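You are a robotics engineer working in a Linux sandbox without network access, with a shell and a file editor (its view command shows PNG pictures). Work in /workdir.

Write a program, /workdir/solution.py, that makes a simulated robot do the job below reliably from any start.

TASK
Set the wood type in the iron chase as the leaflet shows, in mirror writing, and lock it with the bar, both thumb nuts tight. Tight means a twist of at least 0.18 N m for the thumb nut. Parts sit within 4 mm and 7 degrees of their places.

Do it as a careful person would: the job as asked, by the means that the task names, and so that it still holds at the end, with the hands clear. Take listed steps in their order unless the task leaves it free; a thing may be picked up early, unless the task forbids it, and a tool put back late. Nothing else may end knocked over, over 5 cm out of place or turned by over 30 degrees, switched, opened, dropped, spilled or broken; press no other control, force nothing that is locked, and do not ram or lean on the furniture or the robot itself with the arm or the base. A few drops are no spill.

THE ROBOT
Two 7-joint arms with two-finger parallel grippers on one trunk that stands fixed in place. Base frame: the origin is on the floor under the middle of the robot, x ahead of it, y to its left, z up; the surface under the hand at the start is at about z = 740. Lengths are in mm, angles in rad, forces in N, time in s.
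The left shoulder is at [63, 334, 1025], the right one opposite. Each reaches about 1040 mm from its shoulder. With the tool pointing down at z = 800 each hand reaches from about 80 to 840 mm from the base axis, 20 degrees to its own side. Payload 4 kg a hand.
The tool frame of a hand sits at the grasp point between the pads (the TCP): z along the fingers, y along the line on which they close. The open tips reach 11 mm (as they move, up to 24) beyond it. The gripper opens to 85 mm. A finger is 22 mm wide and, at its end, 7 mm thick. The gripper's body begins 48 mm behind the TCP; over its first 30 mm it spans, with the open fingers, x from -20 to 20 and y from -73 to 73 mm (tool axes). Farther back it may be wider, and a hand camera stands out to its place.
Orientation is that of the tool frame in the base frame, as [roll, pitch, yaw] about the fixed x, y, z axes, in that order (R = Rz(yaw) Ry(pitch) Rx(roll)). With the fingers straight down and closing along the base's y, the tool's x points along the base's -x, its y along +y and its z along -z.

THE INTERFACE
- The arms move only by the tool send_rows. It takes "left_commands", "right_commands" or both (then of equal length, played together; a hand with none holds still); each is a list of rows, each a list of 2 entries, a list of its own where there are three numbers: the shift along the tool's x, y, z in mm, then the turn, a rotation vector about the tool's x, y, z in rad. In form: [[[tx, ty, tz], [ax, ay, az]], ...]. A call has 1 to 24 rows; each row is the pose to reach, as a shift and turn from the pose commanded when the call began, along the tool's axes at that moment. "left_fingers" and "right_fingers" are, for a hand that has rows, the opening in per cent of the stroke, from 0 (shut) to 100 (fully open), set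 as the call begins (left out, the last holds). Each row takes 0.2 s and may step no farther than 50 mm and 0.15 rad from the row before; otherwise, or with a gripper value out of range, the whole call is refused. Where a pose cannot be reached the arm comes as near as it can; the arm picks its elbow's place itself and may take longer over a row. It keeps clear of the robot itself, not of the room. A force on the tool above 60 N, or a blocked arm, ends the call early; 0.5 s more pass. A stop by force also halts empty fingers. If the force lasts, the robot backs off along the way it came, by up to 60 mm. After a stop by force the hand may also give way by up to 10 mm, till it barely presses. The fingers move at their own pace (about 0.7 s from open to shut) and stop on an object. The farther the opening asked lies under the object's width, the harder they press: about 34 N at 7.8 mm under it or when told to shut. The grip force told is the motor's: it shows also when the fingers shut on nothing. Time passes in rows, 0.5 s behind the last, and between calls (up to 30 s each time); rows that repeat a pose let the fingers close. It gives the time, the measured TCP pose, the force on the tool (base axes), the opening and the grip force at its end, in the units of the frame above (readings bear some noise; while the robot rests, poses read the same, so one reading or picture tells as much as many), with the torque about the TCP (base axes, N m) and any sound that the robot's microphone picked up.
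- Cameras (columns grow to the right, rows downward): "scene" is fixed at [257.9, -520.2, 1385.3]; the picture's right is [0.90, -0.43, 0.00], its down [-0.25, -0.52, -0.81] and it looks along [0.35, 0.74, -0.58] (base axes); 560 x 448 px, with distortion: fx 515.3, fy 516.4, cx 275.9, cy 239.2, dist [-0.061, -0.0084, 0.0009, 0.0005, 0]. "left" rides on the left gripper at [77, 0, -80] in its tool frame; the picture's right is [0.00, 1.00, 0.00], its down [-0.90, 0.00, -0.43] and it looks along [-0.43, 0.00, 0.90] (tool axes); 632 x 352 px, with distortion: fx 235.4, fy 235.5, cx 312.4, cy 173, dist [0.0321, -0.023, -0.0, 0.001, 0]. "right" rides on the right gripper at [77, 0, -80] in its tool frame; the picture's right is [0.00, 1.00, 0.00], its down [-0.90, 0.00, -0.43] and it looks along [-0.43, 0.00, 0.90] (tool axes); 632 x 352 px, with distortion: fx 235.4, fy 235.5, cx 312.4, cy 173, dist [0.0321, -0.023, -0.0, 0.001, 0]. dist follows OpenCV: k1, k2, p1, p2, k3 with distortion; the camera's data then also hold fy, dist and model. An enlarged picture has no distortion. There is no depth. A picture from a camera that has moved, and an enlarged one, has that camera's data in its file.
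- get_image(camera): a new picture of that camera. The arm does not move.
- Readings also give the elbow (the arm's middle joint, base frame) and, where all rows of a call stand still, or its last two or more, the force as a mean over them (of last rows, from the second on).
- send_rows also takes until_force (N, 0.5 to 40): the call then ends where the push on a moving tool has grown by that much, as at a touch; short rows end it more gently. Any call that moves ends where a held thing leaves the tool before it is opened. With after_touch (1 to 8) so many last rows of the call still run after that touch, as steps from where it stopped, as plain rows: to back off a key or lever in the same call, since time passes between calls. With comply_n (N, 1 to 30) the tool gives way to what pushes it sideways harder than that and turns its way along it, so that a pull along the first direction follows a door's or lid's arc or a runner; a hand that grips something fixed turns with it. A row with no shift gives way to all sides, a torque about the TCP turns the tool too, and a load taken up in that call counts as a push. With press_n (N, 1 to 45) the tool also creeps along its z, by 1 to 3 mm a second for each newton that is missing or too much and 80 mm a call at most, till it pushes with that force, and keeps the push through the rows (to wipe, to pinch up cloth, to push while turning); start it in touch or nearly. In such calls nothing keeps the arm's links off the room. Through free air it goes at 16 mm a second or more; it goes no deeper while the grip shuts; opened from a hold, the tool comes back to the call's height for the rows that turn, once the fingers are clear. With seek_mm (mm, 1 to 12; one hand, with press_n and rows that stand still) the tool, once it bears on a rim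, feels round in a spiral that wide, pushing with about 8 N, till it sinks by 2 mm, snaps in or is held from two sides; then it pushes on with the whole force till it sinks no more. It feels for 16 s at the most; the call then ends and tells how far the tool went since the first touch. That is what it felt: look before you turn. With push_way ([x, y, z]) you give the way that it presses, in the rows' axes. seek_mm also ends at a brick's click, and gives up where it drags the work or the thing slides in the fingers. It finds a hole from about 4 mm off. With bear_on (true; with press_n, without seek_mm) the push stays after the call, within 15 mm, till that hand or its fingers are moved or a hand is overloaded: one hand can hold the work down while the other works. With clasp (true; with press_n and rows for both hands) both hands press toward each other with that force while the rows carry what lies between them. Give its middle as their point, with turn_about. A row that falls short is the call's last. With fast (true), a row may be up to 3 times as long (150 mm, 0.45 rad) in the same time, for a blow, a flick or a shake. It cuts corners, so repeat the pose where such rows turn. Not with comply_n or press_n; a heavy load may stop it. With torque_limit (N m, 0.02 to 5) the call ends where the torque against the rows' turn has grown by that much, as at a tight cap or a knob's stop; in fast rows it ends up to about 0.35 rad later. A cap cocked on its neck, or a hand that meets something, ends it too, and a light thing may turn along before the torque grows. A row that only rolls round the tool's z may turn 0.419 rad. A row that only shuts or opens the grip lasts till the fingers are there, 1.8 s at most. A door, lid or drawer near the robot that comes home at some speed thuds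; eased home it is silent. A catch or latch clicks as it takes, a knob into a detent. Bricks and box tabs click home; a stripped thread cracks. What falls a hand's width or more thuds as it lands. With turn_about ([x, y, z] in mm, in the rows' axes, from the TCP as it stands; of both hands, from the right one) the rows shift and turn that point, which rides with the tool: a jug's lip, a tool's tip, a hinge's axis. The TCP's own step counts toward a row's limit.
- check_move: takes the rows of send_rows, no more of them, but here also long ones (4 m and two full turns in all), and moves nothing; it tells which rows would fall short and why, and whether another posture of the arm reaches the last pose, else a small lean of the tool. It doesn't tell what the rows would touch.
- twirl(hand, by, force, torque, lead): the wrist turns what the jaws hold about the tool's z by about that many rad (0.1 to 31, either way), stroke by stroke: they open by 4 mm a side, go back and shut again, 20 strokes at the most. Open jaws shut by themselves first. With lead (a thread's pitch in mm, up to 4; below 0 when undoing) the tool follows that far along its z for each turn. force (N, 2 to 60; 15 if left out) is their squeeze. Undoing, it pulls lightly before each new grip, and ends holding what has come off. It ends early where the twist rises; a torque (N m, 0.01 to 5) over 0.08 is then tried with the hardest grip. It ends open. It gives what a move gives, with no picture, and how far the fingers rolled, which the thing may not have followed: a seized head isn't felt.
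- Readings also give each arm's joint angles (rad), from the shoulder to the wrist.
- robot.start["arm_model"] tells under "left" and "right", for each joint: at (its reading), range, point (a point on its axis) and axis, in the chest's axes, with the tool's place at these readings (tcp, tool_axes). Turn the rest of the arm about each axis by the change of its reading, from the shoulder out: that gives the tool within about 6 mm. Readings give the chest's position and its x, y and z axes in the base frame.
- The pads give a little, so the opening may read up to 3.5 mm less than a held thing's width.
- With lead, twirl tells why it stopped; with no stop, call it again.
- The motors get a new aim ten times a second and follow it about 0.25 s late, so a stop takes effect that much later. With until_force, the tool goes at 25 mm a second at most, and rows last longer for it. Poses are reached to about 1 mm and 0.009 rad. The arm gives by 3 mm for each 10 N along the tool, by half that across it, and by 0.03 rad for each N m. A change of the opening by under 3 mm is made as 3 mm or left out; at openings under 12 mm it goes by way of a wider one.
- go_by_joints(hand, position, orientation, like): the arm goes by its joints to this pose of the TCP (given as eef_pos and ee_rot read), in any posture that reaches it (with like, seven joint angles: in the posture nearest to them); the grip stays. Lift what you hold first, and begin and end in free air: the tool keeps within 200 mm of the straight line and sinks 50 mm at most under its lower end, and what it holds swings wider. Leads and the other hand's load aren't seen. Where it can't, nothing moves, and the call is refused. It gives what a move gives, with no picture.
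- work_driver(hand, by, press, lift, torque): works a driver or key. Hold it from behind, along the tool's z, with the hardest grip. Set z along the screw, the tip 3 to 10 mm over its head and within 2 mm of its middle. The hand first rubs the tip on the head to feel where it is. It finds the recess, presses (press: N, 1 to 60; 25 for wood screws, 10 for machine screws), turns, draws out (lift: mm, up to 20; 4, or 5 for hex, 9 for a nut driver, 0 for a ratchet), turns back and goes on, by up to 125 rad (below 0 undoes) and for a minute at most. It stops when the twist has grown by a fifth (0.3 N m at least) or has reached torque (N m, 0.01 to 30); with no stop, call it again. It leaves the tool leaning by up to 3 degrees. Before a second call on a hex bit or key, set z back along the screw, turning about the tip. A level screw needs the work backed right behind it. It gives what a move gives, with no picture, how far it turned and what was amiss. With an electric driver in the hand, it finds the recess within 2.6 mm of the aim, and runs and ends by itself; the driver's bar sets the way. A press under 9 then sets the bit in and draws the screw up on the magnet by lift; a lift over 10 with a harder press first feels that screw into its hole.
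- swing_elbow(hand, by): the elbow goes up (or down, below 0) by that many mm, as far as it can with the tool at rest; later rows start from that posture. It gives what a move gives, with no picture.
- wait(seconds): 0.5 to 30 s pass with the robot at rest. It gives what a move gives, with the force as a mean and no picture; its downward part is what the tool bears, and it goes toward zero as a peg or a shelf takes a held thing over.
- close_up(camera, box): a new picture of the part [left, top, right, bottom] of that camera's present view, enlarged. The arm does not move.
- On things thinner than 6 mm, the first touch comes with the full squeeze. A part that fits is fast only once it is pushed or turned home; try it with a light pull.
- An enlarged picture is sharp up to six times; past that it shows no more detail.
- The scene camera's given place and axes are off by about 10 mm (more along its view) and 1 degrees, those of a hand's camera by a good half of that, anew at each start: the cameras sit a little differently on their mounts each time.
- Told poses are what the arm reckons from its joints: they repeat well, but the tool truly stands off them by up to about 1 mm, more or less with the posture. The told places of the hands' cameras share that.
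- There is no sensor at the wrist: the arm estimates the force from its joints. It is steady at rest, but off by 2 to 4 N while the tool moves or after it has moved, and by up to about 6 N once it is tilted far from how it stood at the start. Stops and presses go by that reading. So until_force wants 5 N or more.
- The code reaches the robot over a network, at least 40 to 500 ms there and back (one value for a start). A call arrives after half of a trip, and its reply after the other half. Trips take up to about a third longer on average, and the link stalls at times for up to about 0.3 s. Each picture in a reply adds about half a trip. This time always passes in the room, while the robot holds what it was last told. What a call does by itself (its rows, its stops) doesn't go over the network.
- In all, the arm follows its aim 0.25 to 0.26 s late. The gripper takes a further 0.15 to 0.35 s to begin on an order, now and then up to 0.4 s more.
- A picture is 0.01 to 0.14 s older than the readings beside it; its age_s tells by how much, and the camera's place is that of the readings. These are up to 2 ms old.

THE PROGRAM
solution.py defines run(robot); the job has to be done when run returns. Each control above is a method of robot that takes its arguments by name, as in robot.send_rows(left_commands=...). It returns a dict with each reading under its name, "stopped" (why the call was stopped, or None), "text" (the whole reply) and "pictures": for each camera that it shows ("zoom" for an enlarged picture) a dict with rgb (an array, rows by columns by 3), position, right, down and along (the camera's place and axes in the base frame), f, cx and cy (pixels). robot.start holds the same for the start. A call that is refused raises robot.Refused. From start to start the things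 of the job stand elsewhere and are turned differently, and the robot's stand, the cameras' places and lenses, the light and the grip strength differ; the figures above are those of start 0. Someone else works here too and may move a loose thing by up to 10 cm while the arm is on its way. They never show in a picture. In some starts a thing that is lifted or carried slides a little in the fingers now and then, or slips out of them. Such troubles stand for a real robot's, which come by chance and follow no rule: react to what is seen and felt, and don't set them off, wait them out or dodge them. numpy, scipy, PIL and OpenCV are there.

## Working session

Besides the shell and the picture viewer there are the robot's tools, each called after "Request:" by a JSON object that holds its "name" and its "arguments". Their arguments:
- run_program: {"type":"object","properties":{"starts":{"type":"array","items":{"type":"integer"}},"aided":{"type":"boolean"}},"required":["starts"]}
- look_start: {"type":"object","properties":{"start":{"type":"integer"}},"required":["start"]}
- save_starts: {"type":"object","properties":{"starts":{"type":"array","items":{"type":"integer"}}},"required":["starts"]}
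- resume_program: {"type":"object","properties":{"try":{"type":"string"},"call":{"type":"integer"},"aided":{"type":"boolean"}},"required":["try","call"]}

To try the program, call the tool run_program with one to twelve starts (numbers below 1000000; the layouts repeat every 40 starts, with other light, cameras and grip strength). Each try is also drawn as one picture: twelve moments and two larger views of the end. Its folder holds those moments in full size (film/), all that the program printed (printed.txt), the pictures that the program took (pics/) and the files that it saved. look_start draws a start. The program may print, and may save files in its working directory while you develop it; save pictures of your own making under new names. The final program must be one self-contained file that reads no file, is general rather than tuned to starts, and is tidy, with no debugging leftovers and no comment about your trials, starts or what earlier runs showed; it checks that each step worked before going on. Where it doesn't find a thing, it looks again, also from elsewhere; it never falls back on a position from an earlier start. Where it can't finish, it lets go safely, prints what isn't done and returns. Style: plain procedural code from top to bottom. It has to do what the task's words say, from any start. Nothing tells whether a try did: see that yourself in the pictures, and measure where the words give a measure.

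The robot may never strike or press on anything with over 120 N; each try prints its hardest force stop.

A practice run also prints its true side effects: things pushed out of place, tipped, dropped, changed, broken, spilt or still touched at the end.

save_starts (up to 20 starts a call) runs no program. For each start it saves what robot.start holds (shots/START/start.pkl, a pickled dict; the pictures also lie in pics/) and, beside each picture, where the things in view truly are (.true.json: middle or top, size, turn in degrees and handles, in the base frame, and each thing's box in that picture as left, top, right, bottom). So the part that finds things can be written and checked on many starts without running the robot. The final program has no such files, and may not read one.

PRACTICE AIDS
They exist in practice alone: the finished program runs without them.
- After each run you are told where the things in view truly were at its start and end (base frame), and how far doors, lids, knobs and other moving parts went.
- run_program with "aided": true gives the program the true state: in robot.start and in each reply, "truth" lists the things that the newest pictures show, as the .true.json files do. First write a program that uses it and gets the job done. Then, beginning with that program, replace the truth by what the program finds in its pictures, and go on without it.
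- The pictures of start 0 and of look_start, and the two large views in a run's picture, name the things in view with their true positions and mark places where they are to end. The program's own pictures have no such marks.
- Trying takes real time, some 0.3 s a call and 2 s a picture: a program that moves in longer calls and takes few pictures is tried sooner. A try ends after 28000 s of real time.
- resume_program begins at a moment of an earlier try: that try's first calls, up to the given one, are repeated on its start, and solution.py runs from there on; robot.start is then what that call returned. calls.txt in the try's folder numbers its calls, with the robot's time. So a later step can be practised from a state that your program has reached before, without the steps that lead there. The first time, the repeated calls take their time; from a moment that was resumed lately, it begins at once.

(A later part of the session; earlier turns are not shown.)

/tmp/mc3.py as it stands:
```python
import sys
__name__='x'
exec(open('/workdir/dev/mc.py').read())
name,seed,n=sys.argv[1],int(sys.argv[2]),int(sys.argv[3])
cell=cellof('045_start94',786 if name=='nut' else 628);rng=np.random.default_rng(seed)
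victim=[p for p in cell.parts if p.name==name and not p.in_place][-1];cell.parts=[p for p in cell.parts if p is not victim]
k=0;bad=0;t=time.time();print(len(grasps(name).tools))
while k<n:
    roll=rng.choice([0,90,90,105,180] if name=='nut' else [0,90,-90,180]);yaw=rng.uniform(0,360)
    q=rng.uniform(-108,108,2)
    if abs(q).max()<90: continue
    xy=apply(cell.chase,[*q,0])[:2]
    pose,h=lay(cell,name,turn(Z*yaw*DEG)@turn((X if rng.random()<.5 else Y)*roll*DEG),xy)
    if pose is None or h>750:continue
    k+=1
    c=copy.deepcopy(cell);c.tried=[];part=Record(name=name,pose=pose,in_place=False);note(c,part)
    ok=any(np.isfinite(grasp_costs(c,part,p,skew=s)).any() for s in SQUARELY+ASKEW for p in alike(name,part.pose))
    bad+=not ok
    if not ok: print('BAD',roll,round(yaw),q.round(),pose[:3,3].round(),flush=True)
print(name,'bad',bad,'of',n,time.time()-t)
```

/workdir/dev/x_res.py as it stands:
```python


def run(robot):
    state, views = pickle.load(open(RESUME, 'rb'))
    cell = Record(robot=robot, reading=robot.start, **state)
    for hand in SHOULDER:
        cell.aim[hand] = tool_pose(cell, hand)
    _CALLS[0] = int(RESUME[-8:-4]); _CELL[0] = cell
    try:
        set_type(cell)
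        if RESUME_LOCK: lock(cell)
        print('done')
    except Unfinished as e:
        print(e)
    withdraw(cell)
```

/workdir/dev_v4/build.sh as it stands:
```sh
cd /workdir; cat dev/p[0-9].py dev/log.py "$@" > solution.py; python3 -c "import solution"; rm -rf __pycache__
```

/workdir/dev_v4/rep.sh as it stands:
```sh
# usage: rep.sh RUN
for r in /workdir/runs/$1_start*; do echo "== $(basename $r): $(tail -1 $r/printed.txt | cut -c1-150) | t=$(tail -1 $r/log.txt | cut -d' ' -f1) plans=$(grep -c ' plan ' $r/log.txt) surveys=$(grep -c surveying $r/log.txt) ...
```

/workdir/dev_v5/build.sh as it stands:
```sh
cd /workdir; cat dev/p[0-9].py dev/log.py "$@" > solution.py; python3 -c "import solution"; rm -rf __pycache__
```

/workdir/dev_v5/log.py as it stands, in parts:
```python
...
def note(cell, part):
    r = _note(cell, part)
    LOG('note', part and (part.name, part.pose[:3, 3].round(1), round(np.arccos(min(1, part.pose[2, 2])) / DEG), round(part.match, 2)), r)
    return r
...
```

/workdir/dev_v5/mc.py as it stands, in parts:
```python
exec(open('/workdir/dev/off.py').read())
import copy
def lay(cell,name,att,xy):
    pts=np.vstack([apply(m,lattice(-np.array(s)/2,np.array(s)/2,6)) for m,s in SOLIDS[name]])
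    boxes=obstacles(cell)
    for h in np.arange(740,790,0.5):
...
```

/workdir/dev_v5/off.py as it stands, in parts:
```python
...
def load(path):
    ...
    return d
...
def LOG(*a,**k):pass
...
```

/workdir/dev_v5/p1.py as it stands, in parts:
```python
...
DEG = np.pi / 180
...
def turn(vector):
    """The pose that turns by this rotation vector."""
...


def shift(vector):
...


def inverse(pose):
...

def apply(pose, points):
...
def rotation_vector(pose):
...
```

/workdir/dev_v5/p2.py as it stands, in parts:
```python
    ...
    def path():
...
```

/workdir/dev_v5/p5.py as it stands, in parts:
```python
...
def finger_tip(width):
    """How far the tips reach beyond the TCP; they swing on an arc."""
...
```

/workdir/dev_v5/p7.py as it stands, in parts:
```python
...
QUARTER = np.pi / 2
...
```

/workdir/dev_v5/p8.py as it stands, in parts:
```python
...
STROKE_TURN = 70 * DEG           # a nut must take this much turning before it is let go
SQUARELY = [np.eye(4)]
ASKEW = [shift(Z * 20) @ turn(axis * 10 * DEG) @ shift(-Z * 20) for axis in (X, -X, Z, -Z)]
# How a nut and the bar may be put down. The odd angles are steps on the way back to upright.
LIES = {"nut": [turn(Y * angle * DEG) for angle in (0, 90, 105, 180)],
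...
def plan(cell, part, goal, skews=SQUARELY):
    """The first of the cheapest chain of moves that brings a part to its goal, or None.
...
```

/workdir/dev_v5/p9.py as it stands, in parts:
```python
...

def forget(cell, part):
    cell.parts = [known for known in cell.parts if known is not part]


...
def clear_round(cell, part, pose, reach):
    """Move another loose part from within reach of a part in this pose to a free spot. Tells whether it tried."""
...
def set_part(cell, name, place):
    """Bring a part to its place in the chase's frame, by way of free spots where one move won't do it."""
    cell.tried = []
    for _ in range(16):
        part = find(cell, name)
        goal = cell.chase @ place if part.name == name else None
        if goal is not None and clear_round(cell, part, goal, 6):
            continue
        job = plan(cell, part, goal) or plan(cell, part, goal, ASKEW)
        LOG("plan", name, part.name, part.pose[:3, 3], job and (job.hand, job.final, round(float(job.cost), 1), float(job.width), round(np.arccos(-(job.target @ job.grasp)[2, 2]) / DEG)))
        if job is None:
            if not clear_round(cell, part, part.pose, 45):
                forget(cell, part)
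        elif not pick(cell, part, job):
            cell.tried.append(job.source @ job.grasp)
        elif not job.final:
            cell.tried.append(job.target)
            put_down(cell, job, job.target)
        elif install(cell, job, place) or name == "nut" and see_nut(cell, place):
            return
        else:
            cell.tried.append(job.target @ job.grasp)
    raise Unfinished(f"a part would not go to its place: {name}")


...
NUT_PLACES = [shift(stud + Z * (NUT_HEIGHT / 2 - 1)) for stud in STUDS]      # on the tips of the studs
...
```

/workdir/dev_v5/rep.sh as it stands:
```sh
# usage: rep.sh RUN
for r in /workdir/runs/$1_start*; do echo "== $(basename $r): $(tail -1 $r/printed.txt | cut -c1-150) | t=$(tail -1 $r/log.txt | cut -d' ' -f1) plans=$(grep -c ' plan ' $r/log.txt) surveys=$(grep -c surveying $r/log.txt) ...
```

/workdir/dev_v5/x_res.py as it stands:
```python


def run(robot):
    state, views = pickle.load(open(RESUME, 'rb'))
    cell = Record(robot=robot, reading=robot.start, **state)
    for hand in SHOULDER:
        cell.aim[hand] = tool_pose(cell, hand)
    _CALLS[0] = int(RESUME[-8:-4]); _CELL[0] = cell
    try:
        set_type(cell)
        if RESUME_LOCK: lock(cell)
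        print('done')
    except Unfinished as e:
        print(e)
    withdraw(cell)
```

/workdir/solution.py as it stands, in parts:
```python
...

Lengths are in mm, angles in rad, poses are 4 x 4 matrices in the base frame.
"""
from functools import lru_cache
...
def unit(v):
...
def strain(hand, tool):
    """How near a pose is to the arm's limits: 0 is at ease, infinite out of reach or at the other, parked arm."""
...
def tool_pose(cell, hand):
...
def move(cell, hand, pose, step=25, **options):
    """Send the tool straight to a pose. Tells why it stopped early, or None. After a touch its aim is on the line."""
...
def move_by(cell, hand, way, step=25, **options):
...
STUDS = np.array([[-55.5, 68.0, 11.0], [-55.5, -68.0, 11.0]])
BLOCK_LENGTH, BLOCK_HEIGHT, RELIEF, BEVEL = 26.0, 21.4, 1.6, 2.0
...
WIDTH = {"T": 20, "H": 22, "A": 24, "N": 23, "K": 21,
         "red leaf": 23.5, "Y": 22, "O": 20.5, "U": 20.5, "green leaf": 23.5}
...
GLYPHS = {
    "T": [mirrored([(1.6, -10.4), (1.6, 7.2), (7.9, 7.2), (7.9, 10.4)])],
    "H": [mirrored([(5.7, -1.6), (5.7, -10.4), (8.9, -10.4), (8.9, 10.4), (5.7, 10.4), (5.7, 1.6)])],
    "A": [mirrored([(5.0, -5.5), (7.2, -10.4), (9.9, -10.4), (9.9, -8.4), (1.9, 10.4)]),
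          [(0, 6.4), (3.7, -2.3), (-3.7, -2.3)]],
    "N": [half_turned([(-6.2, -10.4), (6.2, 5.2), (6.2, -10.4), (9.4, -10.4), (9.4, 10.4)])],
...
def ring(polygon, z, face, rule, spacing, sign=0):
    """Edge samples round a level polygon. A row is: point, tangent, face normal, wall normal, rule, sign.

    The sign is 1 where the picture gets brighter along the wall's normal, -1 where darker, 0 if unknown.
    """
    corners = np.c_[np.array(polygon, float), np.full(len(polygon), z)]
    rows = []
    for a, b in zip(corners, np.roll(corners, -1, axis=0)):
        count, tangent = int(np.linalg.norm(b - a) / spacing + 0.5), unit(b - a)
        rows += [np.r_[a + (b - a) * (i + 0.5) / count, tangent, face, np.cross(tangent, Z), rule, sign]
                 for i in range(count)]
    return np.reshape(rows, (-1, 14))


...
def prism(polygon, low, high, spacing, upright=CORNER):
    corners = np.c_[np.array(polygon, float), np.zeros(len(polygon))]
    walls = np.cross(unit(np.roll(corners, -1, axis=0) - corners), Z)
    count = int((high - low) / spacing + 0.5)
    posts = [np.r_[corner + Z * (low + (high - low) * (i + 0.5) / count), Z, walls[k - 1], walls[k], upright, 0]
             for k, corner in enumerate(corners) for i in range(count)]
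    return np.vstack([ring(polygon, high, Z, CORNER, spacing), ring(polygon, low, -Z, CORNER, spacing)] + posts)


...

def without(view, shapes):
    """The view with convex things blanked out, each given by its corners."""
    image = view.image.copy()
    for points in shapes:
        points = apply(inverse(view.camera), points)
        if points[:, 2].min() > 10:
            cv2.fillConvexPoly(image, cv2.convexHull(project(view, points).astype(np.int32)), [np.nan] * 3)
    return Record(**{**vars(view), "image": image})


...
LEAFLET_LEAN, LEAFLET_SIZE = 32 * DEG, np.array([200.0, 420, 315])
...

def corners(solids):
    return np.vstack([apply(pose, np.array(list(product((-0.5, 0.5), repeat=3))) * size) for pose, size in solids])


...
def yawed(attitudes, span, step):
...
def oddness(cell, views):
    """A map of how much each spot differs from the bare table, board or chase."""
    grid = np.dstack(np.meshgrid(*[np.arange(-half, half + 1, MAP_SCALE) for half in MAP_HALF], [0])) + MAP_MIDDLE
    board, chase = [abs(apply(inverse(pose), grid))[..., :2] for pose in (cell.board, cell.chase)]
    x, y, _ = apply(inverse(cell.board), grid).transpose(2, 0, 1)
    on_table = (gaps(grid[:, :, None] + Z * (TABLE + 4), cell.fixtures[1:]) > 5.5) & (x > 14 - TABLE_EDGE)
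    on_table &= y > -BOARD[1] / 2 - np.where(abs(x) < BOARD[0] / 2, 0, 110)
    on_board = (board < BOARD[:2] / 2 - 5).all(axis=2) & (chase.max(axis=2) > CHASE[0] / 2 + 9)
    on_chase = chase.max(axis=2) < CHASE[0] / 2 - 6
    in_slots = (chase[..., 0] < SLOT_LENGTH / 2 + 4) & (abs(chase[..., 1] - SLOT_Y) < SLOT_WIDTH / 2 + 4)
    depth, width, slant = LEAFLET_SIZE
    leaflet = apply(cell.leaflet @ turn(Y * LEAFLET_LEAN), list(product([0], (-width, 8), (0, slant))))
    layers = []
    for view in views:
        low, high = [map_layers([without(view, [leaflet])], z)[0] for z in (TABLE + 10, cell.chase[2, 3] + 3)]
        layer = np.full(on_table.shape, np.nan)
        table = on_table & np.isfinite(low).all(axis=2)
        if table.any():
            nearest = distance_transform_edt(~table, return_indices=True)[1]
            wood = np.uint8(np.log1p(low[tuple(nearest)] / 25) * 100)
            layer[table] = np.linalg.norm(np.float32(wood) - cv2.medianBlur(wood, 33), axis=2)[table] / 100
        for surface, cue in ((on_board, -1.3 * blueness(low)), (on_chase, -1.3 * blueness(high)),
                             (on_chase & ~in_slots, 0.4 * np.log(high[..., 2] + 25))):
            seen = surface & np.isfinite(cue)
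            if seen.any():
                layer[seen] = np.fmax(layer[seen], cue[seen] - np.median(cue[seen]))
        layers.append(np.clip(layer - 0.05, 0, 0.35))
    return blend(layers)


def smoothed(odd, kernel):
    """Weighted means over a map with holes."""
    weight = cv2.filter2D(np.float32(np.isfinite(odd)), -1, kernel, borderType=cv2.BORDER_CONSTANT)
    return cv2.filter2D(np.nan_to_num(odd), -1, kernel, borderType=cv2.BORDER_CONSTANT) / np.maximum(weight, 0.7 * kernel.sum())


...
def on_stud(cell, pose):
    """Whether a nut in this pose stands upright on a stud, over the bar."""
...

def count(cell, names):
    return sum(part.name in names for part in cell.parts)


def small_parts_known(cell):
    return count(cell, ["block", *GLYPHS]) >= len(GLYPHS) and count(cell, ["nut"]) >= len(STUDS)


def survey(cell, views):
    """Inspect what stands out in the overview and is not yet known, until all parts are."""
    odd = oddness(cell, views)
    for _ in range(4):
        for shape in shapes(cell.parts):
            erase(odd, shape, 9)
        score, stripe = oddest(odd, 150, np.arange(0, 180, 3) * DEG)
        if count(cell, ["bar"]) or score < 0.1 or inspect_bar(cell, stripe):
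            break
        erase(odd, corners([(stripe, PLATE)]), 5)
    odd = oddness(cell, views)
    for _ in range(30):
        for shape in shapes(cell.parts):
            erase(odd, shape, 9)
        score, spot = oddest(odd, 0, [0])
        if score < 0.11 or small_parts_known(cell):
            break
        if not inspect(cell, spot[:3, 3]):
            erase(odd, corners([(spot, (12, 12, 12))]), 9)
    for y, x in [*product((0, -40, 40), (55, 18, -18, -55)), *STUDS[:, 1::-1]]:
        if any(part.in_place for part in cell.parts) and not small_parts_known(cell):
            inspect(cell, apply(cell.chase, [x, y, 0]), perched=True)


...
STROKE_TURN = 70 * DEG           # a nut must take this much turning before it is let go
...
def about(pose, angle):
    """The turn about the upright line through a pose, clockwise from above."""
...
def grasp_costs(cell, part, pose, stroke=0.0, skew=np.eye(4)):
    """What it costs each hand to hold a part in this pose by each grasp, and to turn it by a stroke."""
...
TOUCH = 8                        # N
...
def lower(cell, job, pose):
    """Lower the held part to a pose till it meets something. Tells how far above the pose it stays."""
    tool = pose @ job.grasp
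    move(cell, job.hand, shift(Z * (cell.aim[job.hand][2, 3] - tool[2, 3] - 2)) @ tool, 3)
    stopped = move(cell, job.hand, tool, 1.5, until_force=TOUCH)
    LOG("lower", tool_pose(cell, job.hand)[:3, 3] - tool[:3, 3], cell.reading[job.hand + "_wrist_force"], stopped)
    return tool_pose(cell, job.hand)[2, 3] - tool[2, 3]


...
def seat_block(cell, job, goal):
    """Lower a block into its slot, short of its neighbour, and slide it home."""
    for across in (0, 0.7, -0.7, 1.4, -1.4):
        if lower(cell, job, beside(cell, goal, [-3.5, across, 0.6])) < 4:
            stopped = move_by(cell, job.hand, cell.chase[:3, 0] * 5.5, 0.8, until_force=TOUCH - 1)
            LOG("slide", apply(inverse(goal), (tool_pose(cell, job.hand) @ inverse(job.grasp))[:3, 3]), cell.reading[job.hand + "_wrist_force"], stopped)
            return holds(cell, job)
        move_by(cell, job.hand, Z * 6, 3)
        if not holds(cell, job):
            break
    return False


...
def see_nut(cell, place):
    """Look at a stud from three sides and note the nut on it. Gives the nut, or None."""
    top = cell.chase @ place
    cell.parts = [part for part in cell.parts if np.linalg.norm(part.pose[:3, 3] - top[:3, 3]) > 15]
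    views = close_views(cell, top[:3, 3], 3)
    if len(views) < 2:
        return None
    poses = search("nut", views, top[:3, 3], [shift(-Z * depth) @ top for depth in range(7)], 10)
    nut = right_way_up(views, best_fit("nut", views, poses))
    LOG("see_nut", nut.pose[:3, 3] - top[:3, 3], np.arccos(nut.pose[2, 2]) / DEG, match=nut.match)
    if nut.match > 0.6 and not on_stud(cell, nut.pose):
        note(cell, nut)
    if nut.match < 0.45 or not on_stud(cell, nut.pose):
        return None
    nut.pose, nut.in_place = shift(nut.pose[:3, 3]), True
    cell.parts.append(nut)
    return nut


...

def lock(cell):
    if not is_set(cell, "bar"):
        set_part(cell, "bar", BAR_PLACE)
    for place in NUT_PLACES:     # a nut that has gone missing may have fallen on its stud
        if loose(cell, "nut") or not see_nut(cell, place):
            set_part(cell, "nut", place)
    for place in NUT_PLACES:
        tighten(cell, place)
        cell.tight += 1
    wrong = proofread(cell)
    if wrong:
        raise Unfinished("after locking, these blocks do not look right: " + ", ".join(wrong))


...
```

View /workdir/pics/a.png

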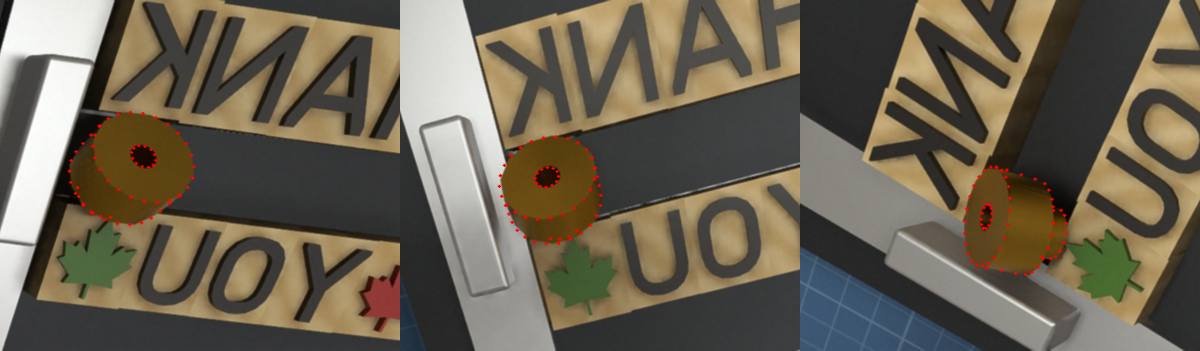

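```bash
cd /workdir; export OMP_NUM_THREADS=1; python - <<'E'
import sys; sys.path.insert(0,'/workdir/dev'); from ed import *
sub('p8','''SQUARELY = [np.eye(4)]
ASKEW = [shift(Z * 20) @ turn(axis * 10 * DEG) @ shift(-Z * 20) for axis in (X, -X, Z, -Z)]
''','''# How far a grasp may be off square where room is short. The closing fingers then set the part straight.
SQUARELY = [np.eye(4)]
ASKEW = [shift(Z * 20) @ turn(axis * 10 * DEG) @ shift(-Z * 20) for axis in (X, -X, Z, -Z)]
ANYHOW = [shift(Z * 20) @ turn(axis * angle * DEG) @ shift(-Z * back)
          for axis, angle, back in product((X, -X, Z, -Z), (5, 22, 40), (20, 24))]
''')
sub('p9','''        LOG("plan", name''','''        if job is None and clear_round(cell, part, part.pose, 45):
            continue
        job = job or plan(cell, part, goal, ANYHOW)
        LOG("plan", name''')
sub('p9','''            if not clear_round(cell, part, part.pose, 45):
                forget(cell, part)
''','''            forget(cell, part)
''')
E
cat > /tmp/b.py <<'E'
__name__='x'
exec(open('/workdir/dev/mc.py').read())
np.set_printoptions(precision=2,suppress=True)
cell,p=pickle.load(open('/tmp/c107.pkl','rb'));cell.tried=[]
def show(p):
    t=time.time()
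    for k,sk in enumerate((SQUARELY,ASKEW,ANYHOW)):
        j=plan(cell,p,cell.chase@NUT_PLACES[1],sk)
        if j:
            tool=inverse(cell.chase)@j.source@j.grasp@j.skew
            print(k,j.hand,j.final,round(j.cost,1),j.width,'skew',rotation_vector(j.skew)/DEG,'tips',apply(tool,Z*finger_tip(j.width)),'z',tool[:3,2],'y',tool[:3,1],round(time.time()-t));return
    print('none')
show(p)
for x in (-30,0,40):
    for att in (turn(X*QUARTER),turn(-X*QUARTER),turn(X*.7),turn(X*2.4)):
        forget(cell,p)
        pose,h=lay(cell,'nut',shift(-cell.chase[:3,3])@cell.chase@att,apply(cell.chase,[x,0,0])[:2])
        p=Record(name='nut',pose=pose,in_place=False);note(cell,p);print(x,(inverse(cell.chase)@pose)[:3,3],end=' ');show(p)
E
sed -i 's/for s in SQUARELY+ASKEW/for s in SQUARELY+ASKEW+ANYHOW/' /tmp/mc3.py
(timeout 570 python /tmp/b.py > /tmp/n1.txt &  timeout 550 python /tmp/mc3.py nut 1 300 > /tmp/n2.txt; wait); cat /tmp/n1.txt /tmp/n2.txt
```

```text
2 left True 3.8 25.6 skew [40.  0.  0.] tips [-32.08  -2.16  16.15] z [-0.   -0.04 -1.  ] y [-0.02 -1.    0.04] 9
-30 [-30.    0.   12.1] 2 left False 27.6 16.0 skew [0. 0. 5.] tips [-22.38  -0.    16.78] z [ 0.09 -0.   -1.  ] y [0.09 1.   0.01] 11
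-30 [-30.    0.   12.1] 2 left False 27.3 16.0 skew [0. 0. 5.] tips [-22.38  -0.    16.78] z [ 0.09  0.   -1.  ] y [0.09 1.   0.01] 12
-30 [-30.    0.   19.5] 0 left True 6.9 25.6 skew [0. 0. 0.] tips [-30.17  -1.91  20.81] z [-0.17  0.02 -0.99] y [ 0.97 -0.2  -0.17] 1
-30 [-30.     0.    14.07] none
0 [ 0.   0.  12.1] 0 left False 23.0 25.6 skew [0. 0. 0.] tips [ 0.    5.79 14.87] z [ 0.    0.5  -0.87] y [ 1. -0.  0.] 3
0 [ 0.   0.  12.1] 0 left False 19.0 25.6 skew [0. 0. 0.] tips [ 0.    3.5  11.23] z [ 0.    0.5  -0.87] y [-1.  0.  0.] 4
0 [ 0.   0.  19.5] 0 left True 4.9 25.6 skew [0. 0. 0.] tips [-0.    0.58 17.47] z [ 0.    0.5  -0.87] y [-1.  0.  0.] 2
0 [ 0.    0.   14.07] 0 left False 24.0 25.6 skew [0. 0. 0.] tips [ 0.    6.88 14.24] z [ 0.    0.46 -0.89] y [ 1. -0.  0.] 3
40 [40.   0.  12.1] 0 left False 23.0 25.6 skew [0. 0. 0.] tips [40.    5.79 14.87] z [ 0.    0.5  -0.87] y [ 1. -0.  0.] 3
40 [40.   0.  12.1] 0 left False 18.9 25.6 skew [0. 0. 0.] tips [40.    3.5  11.23] z [ 0.    0.5  -0.87] y [-1.  0.  0.] 3
40 [40.   0.  19.5] 0 left True 4.8 25.6 skew [0. 0. 0.] tips [40.    0.58 17.47] z [ 0.    0.5  -0.87] y [-1.  0.  0.] 2
40 [40.    0.   14.07] 0 left False 24.0 25.6 skew [0. 0. 0.] tips [40.    6.88 14.24] z [ 0.    0.46 -0.89] y [ 1. -0.  0.] 4
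784
nut bad 0 of 300 30.612584829330444
```

```bash
cd /workdir; cat > dev/x_cfg2.py <<'E'

RESUME = '/workdir/runs/050_start107/survey0923.pkl'; RESUME_LOCK = True
E
sh dev/build.sh dev/x_cfg2.py dev/x_res.py; sh dev/rep.sh 050 14 | grep -v "test drop"
```

```text
== 050_start103: The type is set and locked, both thumb nuts tight. | t=1572 plans=21 surveys=7 swings=5 maxelbow= 439.0
== 050_start104: The type is set and locked, both thumb nuts tight. | t=1852 plans=23 surveys=9 swings=2 maxelbow= 411.0
576 EVENT send_rows stopped in row 6 (left hand): the held thing left the tool; the commanded pose is now the measured one []  
1268 EVENT send_rows stopped in row 4 (left hand): the held thing left the tool; the commanded pose is now the measured one []  
== 050_start105: The type is set and locked, both thumb nuts tight. | t=1812 plans=23 surveys=8 swings=2 maxelbow= 418.9
== 050_start106: The type is set and locked, both thumb nuts tight. | t=1674 plans=22 surveys=7 swings=6 maxelbow= 415.8
== 050_start107: Not finished: a part would not go to its place: nut. Not set: none. Nuts tight: 0 of 2. | t=3078 plans=42 surveys=24 swings=0 maxelbow= 405.9
524 EVENT send_rows stopped in row 4 (left hand): the held thing left the tool; the commanded pose is now the measured one []  
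2330 EVENT astray [ 2.52 -0.94 -0.12] [-0.02  0.23  0.06]  
3016 EVENT astray [ 2.26 -0.24 -1.96] [0.06 0.02 0.1 ]  
== 050_start108: The type is set and locked, both thumb nuts tight. | t=1760 plans=22 surveys=7 swings=5 maxelbow= 422.1
1219 EVENT send_rows None ['heard: thud']  
== 050_start109: The type is set and locked, both thumb nuts tight. | t=2038 plans=27 surveys=7 swings=1 maxelbow= 426.9
== 050_start120: The type is set and locked, both thumb nuts tight. | t=1612 plans=18 surveys=5 swings=1 maxelbow= 412.9
```

Request:
{"name": "resume_program", "arguments": {"try": "050_start107", "call": 923}}

```text
start 107: the program ran to its end; ended at 2416 s after 359 calls; force stops 0; side effects: none; picture: runs/051_start107/film.png
truly, at the start (base frame, mm): iron chase middle [635.0, 60.0, 763.0], turned -90.0 degrees; letter t block middle [682.0, 351.0, 752.0], turned 58.0 degrees; letter h block middle [584.0, -62.0, 761.0], turned -31.0 degrees; letter a block middle [562.0, 320.0, 752.0], turned -170.0 degrees; letter n block middle [443.0, -60.0, 752.0], turned -83.0 degrees; letter k block middle [762.0, 351.0, 752.0], turned 25.0 degrees; red leaf block middle [784.0, 248.0, 757.0], turned -133.0 degrees; letter y block middle [654.0, -64.0, 761.0], turned 178.0 degrees; letter o block middle [744.0, -90.0, 761.0], turned 115.0 degrees; letter u block middle [653.0, 198.0, 761.0], turned 121.0 degrees; green leaf block middle [421.0, 181.0, 752.0], turned 161.0 degrees; locking bar middle [390.0, 56.0, 754.0], turned -51.0 degrees; thumb nut middle [597.0, 229.0, 757.0], turned 71.0 degrees; thumb nut middle [784.0, 9.0, 751.0], turned 151.0 degrees; steel washer middle [530.0, -501.0, 760.0], turned -90.0 degrees; steel washer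 middle [530.0, -449.0, 760.0], turned -90.0 degrees
truly, at the end (base frame, mm): iron chase middle [634.0, 60.0, 763.0], turned -90.0 degrees; letter t block middle [658.0, 2.0, 769.0], turned -90.0 degrees; letter h block middle [658.0, 23.0, 769.0], turned 90.0 degrees; letter a block middle [658.0, 46.0, 769.0], turned -90.0 degrees; letter n block middle [658.0, 69.0, 769.0], turned -90.0 degrees; letter k block middle [659.0, 91.0, 769.0], turned -90.0 degrees; red leaf block middle [610.0, 3.0, 769.0], turned -90.0 degrees; letter y block middle [610.0, 26.0, 769.0], turned -90.0 degrees; letter o block middle [610.0, 47.0, 769.0], turned 90.0 degrees; letter u block middle [610.0, 68.0, 769.0], turned -90.0 degrees; green leaf block middle [610.0, 90.0, 769.0], turned -90.0 degrees; locking bar middle [634.0, 115.0, 772.0], turned 90.0 degrees; thumb nut middle [702.0, 115.0, 780.0], turned 165.0 degrees; thumb nut middle [566.0, 115.0, 780.0], turned -28.0 degrees; wing nut middle [530.0, -392.0, 758.0], turned 0.0 degrees; yellow leaf blotter middle [527.0, -263.0, 763.0], turned -90.0 degrees
done
```

```bash
cd /workdir; python - <<'E'
import sys; sys.path.insert(0,'/workdir/dev'); from ed import *
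sub('p9','''    stopped = move(cell, job.hand, tool, 1.5, until_force=TOUCH)
    LOG("lower", tool_pose(cell, job.hand)[:3, 3] - tool[:3, 3], cell.reading[job.hand + "_wrist_force"], stopped)
''','''    move(cell, job.hand, tool, 1.5, until_force=TOUCH)
    LOG("lower", tool_pose(cell, job.hand)[:3, 3] - tool[:3, 3], cell.reading[job.hand + "_wrist_force"], bool(cell.reading["stopped"]))
''')
sub('p9','''            stopped = move_by(cell, job.hand, cell.chase[:3, 0] * 5.5''','''            move_by(cell, job.hand, cell.chase[:3, 0] * 5.5''')
sub('p9','''cell.reading[job.hand + "_wrist_force"], stopped)''','''cell.reading[job.hand + "_wrist_force"], bool(cell.reading["stopped"]))''')
E
cat > dev/final.sh <<'E'
cd /workdir; cat dev/p[0-9].py | grep -v '^ *LOG(' > solution.py
E
sh dev/final.sh; wc solution.py; awk 'length>120{print FILENAME":"NR": "$0}' solution.py; python -m pyflakes solution.py 2>&1 | head; python - <<'E'
import ast,re
s=open('/workdir/solution.py').read(); t=ast.parse(s)
names=[n.name for n in t.body if isinstance(n,(ast.FunctionDef,ast.ClassDef))]
for n in t.body:
    if isinstance(n,ast.Assign):
        names+=[x.id for tg in n.targets for x in ast.walk(tg) if isinstance(x,ast.Name) and isinstance(x.ctx,ast.Store)]
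    if isinstance(n,(ast.Import,ast.ImportFrom)): names+=[a.asname or a.name for a in n.names]
loads={x.id for x in ast.walk(t) if isinstance(x,ast.Name) and isinstance(x.ctx,ast.Load)}
print('unused globals',[n for n in names if n not in loads])
import collections
print('dups',[k for k,v in collections.Counter(names).items() if v>1])
for f in t.body:
    if isinstance(f,ast.FunctionDef):
        st={x.id for x in ast.walk(f) if isinstance(x,ast.Name) and isinstance(x.ctx,ast.Store)}|{a.arg for a in f.args.args}
        ld={x.id for x in ast.walk(f) if isinstance(x,ast.Name) and isinstance(x.ctx,ast.Load)}
        u=st-ld-{'_'}
        if u:print(f.name,'unused',u)
        sh=st&set(names)
        if sh:print(f.name,'shadows',sh)
        if not ast.get_docstring(f): print('  nodoc',f.name,f.end_lineno-f.lineno) if f.end_lineno-f.lineno>5 else 0
E
```

```text
 1795 11503 85294 solution.py
solution.py:389: SOLIDS = {name: [(shift(Z * RELIEF / 2), (width, BLOCK_LENGTH, BLOCK_HEIGHT + RELIEF))] for name, width in WIDTH.items()}
solution.py:963:     return cv2.filter2D(np.nan_to_num(odd), -1, kernel, borderType=cv2.BORDER_CONSTANT) / np.maximum(weight, 0.7 * kernel.sum())
solution.py:1215:         costs[:, index] = [base + max(strain(hand, about(pose, angle) @ tools[index]) for angle in {0, stroke / 2, stroke})
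solution.py:1222:     return [pose @ spin for spin in yawed([np.eye(4)], 360, {"nut": 15, "bar": 180, "H": 180, "N": 180, "O": 180}.get(name, 360))]
solution.py:1677:     costs = np.array([grasp_costs(cell, nut, pose) + grasp_costs(cell, nut, down @ pose, STROKE_TURN) for pose in poses])
python3.13: No module named pyflakes
unused globals ['run']
dups []
line shadows {'count'}
sweep shadows {'count'}
circle shadows {'count'}
ring shadows {'count', 'corners'}
prism shadows {'count', 'corners'}
  nodoc prism 6
  nodoc block_edges 6
  nodoc bar_edges 10
without shadows {'shapes'}
corners shadows {'solids'}
search shadows {'count'}
oddness unused {'depth'}
  nodoc lock 11
  nodoc run 13
```

```bash
cd /workdir; python - <<'E'
import sys,re; sys.path.insert(0,'/workdir/dev'); from ed import *
sub('p3','''SOLIDS = {name: [(shift(Z * RELIEF / 2), (width, BLOCK_LENGTH, BLOCK_HEIGHT + RELIEF))] for name, width in WIDTH.items()}''',
'''SOLIDS = {name: [(shift(Z * RELIEF / 2), (WIDTH[name], BLOCK_LENGTH, BLOCK_HEIGHT + RELIEF))] for name in WIDTH}''')
sub('p7','''    weight = cv2.filter2D(np.float32(np.isfinite(odd)), -1, kernel, borderType=cv2.BORDER_CONSTANT)
    return cv2.filter2D(np.nan_to_num(odd), -1, kernel, borderType=cv2.BORDER_CONSTANT) / np.maximum(weight, 0.7 * kernel.sum())
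''','''    total, weight = [cv2.filter2D(layer, -1, kernel, borderType=cv2.BORDER_CONSTANT)
                     for layer in (np.nan_to_num(odd), np.float32(np.isfinite(odd)))]
    return total / np.maximum(weight, 0.7 * kernel.sum())
''')
sub('p8','''        costs[:, index] = [base + max(strain(hand, about(pose, angle) @ tools[index]) for angle in {0, stroke / 2, stroke})
                           + (hand != "left") for hand in cell.hands]
''','''        turned = [about(pose, angle) @ tools[index] for angle in {0, stroke / 2, stroke}]
        costs[:, index] = [base + max(strain(hand, tool) for tool in turned) + (hand != "left") for hand in cell.hands]
''')
sub('p8','''    return [pose @ spin for spin in yawed([np.eye(4)], 360, {"nut": 15, "bar": 180, "H": 180, "N": 180, "O": 180}.get(name, 360))]
''','''    step = {"nut": 15, "bar": 180, "H": 180, "N": 180, "O": 180}.get(name, 360)
    return [pose @ spin for spin in yawed([np.eye(4)], 360, step)]
''')
sub('p9','''    costs = np.array([grasp_costs(cell, nut, pose) + grasp_costs(cell, nut, down @ pose, STROKE_TURN) for pose in poses])
''','''    costs = np.array([grasp_costs(cell, nut, pose) + grasp_costs(cell, nut, down @ pose, STROKE_TURN)
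                      for pose in poses])
''')
sub('p7','''    depth, width, slant = LEAFLET_SIZE
''','''    _, width, slant = LEAFLET_SIZE
''')
sub('p7','def count(cell, names):','def how_many(cell, names):')
sub('p7','''    return count(cell, ["block", *GLYPHS]) >= len(GLYPHS) and count(cell, ["nut"]) >= len(STUDS)''','''    return how_many(cell, ["block", *GLYPHS]) >= len(GLYPHS) and how_many(cell, ["nut"]) >= len(STUDS)''')
sub('p7','if count(cell, ["bar"])','if how_many(cell, ["bar"])')
sub('p3','''    corners = np.c_[np.array(polygon, float), np.full(len(polygon), z)]
    rows = []
    for a, b in zip(corners, np.roll(corners, -1, axis=0)):''','''    points = np.c_[np.array(polygon, float), np.full(len(polygon), z)]
    rows = []
    for a, b in zip(points, np.roll(points, -1, axis=0)):''')
sub('p3','''    corners = np.c_[np.array(polygon, float), np.zeros(len(polygon))]
    walls = np.cross(unit(np.roll(corners, -1, axis=0) - corners), Z)
''','''    """Edge samples of an upright solid on a polygon."""
    points = np.c_[np.array(polygon, float), np.zeros(len(polygon))]
    walls = np.cross(unit(np.roll(points, -1, axis=0) - points), Z)
''')
sub('p3','for k, corner in enumerate(corners)','for k, corner in enumerate(points)')
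sub('p4','''def without(view, shapes):''','''def without(view, things):''')
sub('p4','''    for points in shapes:''','''    for points in things:''')
sub('p5','''def corners(solids):
    return np.vstack([apply(pose, np.array(list(product((-0.5, 0.5), repeat=3))) * size) for pose, size in solids])''','''def corners(boxes):
    return np.vstack([apply(pose, np.array(list(product((-0.5, 0.5), repeat=3))) * size) for pose, size in boxes])''')
sub('p9','''def lock(cell):
''','''def lock(cell):
    """Set the bar, start both nuts, tighten them and look the type over once more."""
''')
sub('p9','''    if nut.match > 0.6 and not on_stud(cell, nut.pose):
        note(cell, nut)
    if nut.match < 0.45 or not on_stud(cell, nut.pose):
        return None
    nut.pose, nut.in_place = shift(nut.pose[:3, 3]), True
    cell.parts.append(nut)
    return nut
''','''    if nut.match > 0.45 and on_stud(cell, nut.pose):
        nut.pose, nut.in_place = shift(nut.pose[:3, 3]), True
        cell.parts.append(nut)
        return nut
    if nut.match > 0.6:          # a loose one beside the stud
        note(cell, nut)
    return None
''')
sub('p1','''Lengths are in mm, angles in rad, poses are 4 x 4 matrices in the base frame.
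''','''The hand cameras are calibrated on the chase, and each part is found by fitting its edges to views
from several sides. It is then taken to its place, by way of a free spot if it has to be turned over,
and checked there. A part that has been moved or dropped is searched for anew.

Lengths are in mm, angles in rad, poses are 4 x 4 matrices in the base frame.
''')
E
grep -n "count(" dev/p*.py dev/log.py dev/x_*.py | grep -v "^dev/p7.*how_many" | head
sh dev/final.sh; awk 'length>120{print FILENAME":"NR": "$0}' solution.py; python -c "import ast;ast.parse(open('/workdir/solution.py').read())"; python - <<'E'
import re
s=open('/workdir/solution.py').read()
L=s.split('\n')
for i,l in enumerate(L):
    if l.startswith('# -----'):
        print(i,repr(L[i-3][:20]),repr(L[i-2]),repr(L[i-1]),l[60:])
print(re.findall(r'.*(?:LOG|pickle|open\(|debug|TODO).*',s))
E
```

```text
26 '    """The job canno' '' '' ------ poses
84 '    return shift(val' '' '' ------ the arms
248 '    cell.aim[hand] =' '    return not reply["stopped"]' '' ------ shapes of the parts
402 '                    ' 'SOLIDS["chase"] = [(shift(-Z * CHASE[2] / 2), CHASE)] + [(shift(stud * [1, 1, 0.5]), (6, 6, stud[2])) for stud in STUDS]' '' ------ pictures
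462 '    return (image[..' '' '' ------ fitting shapes to edges
549 '    return moved(val' '' '' ------ room to move
663 '    return [] if tra' '' '' ------ the bench, the chase and the cameras
810 '    raise Unfinished' '' '' ------ recognising the parts
1129 '            inspect(' '' '' ------ choosing how to hold and where to put down
1305 '                  co' '' '' ------ picking up and putting down
1459 '    put_down(cell, j' '' '' ------ setting parts on the chase
1594 '    raise Unfinished' '' '' ------ the thumb nuts
1708 '    raise Unfinished' '' '' ------ the job
[]
```

```bash
cd /workdir; sed -i '1i\\' dev/p3.py dev/p4.py; sh dev/final.sh; python - <<'E'
L=open('/workdir/solution.py').read().split('\n')
print([ (L[i-3]!='',L[i-2],L[i-1],L[i+1]) for i,l in enumerate(L) if l.startswith('# -----')])
E
python -c "import sys; sys.path.insert(0,'/workdir'); import solution; print(solution.run)"; rm -rf __pycache__ dev_v6; cp -r dev dev_v6
```

```text
[(True, '', '', ''), (True, '', '', ''), (True, '', '', '#'), (True, '', '', ''), (True, '', '', ''), (True, '', '', ''), (True, '', '', ''), (True, '', '', ''), (True, '', '', ''), (True, '', '', ''), (True, '', '', ''), (True, '', '', ''), (True, '', '', '')]
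<function run at 0x7f81c22ca2a0>
```

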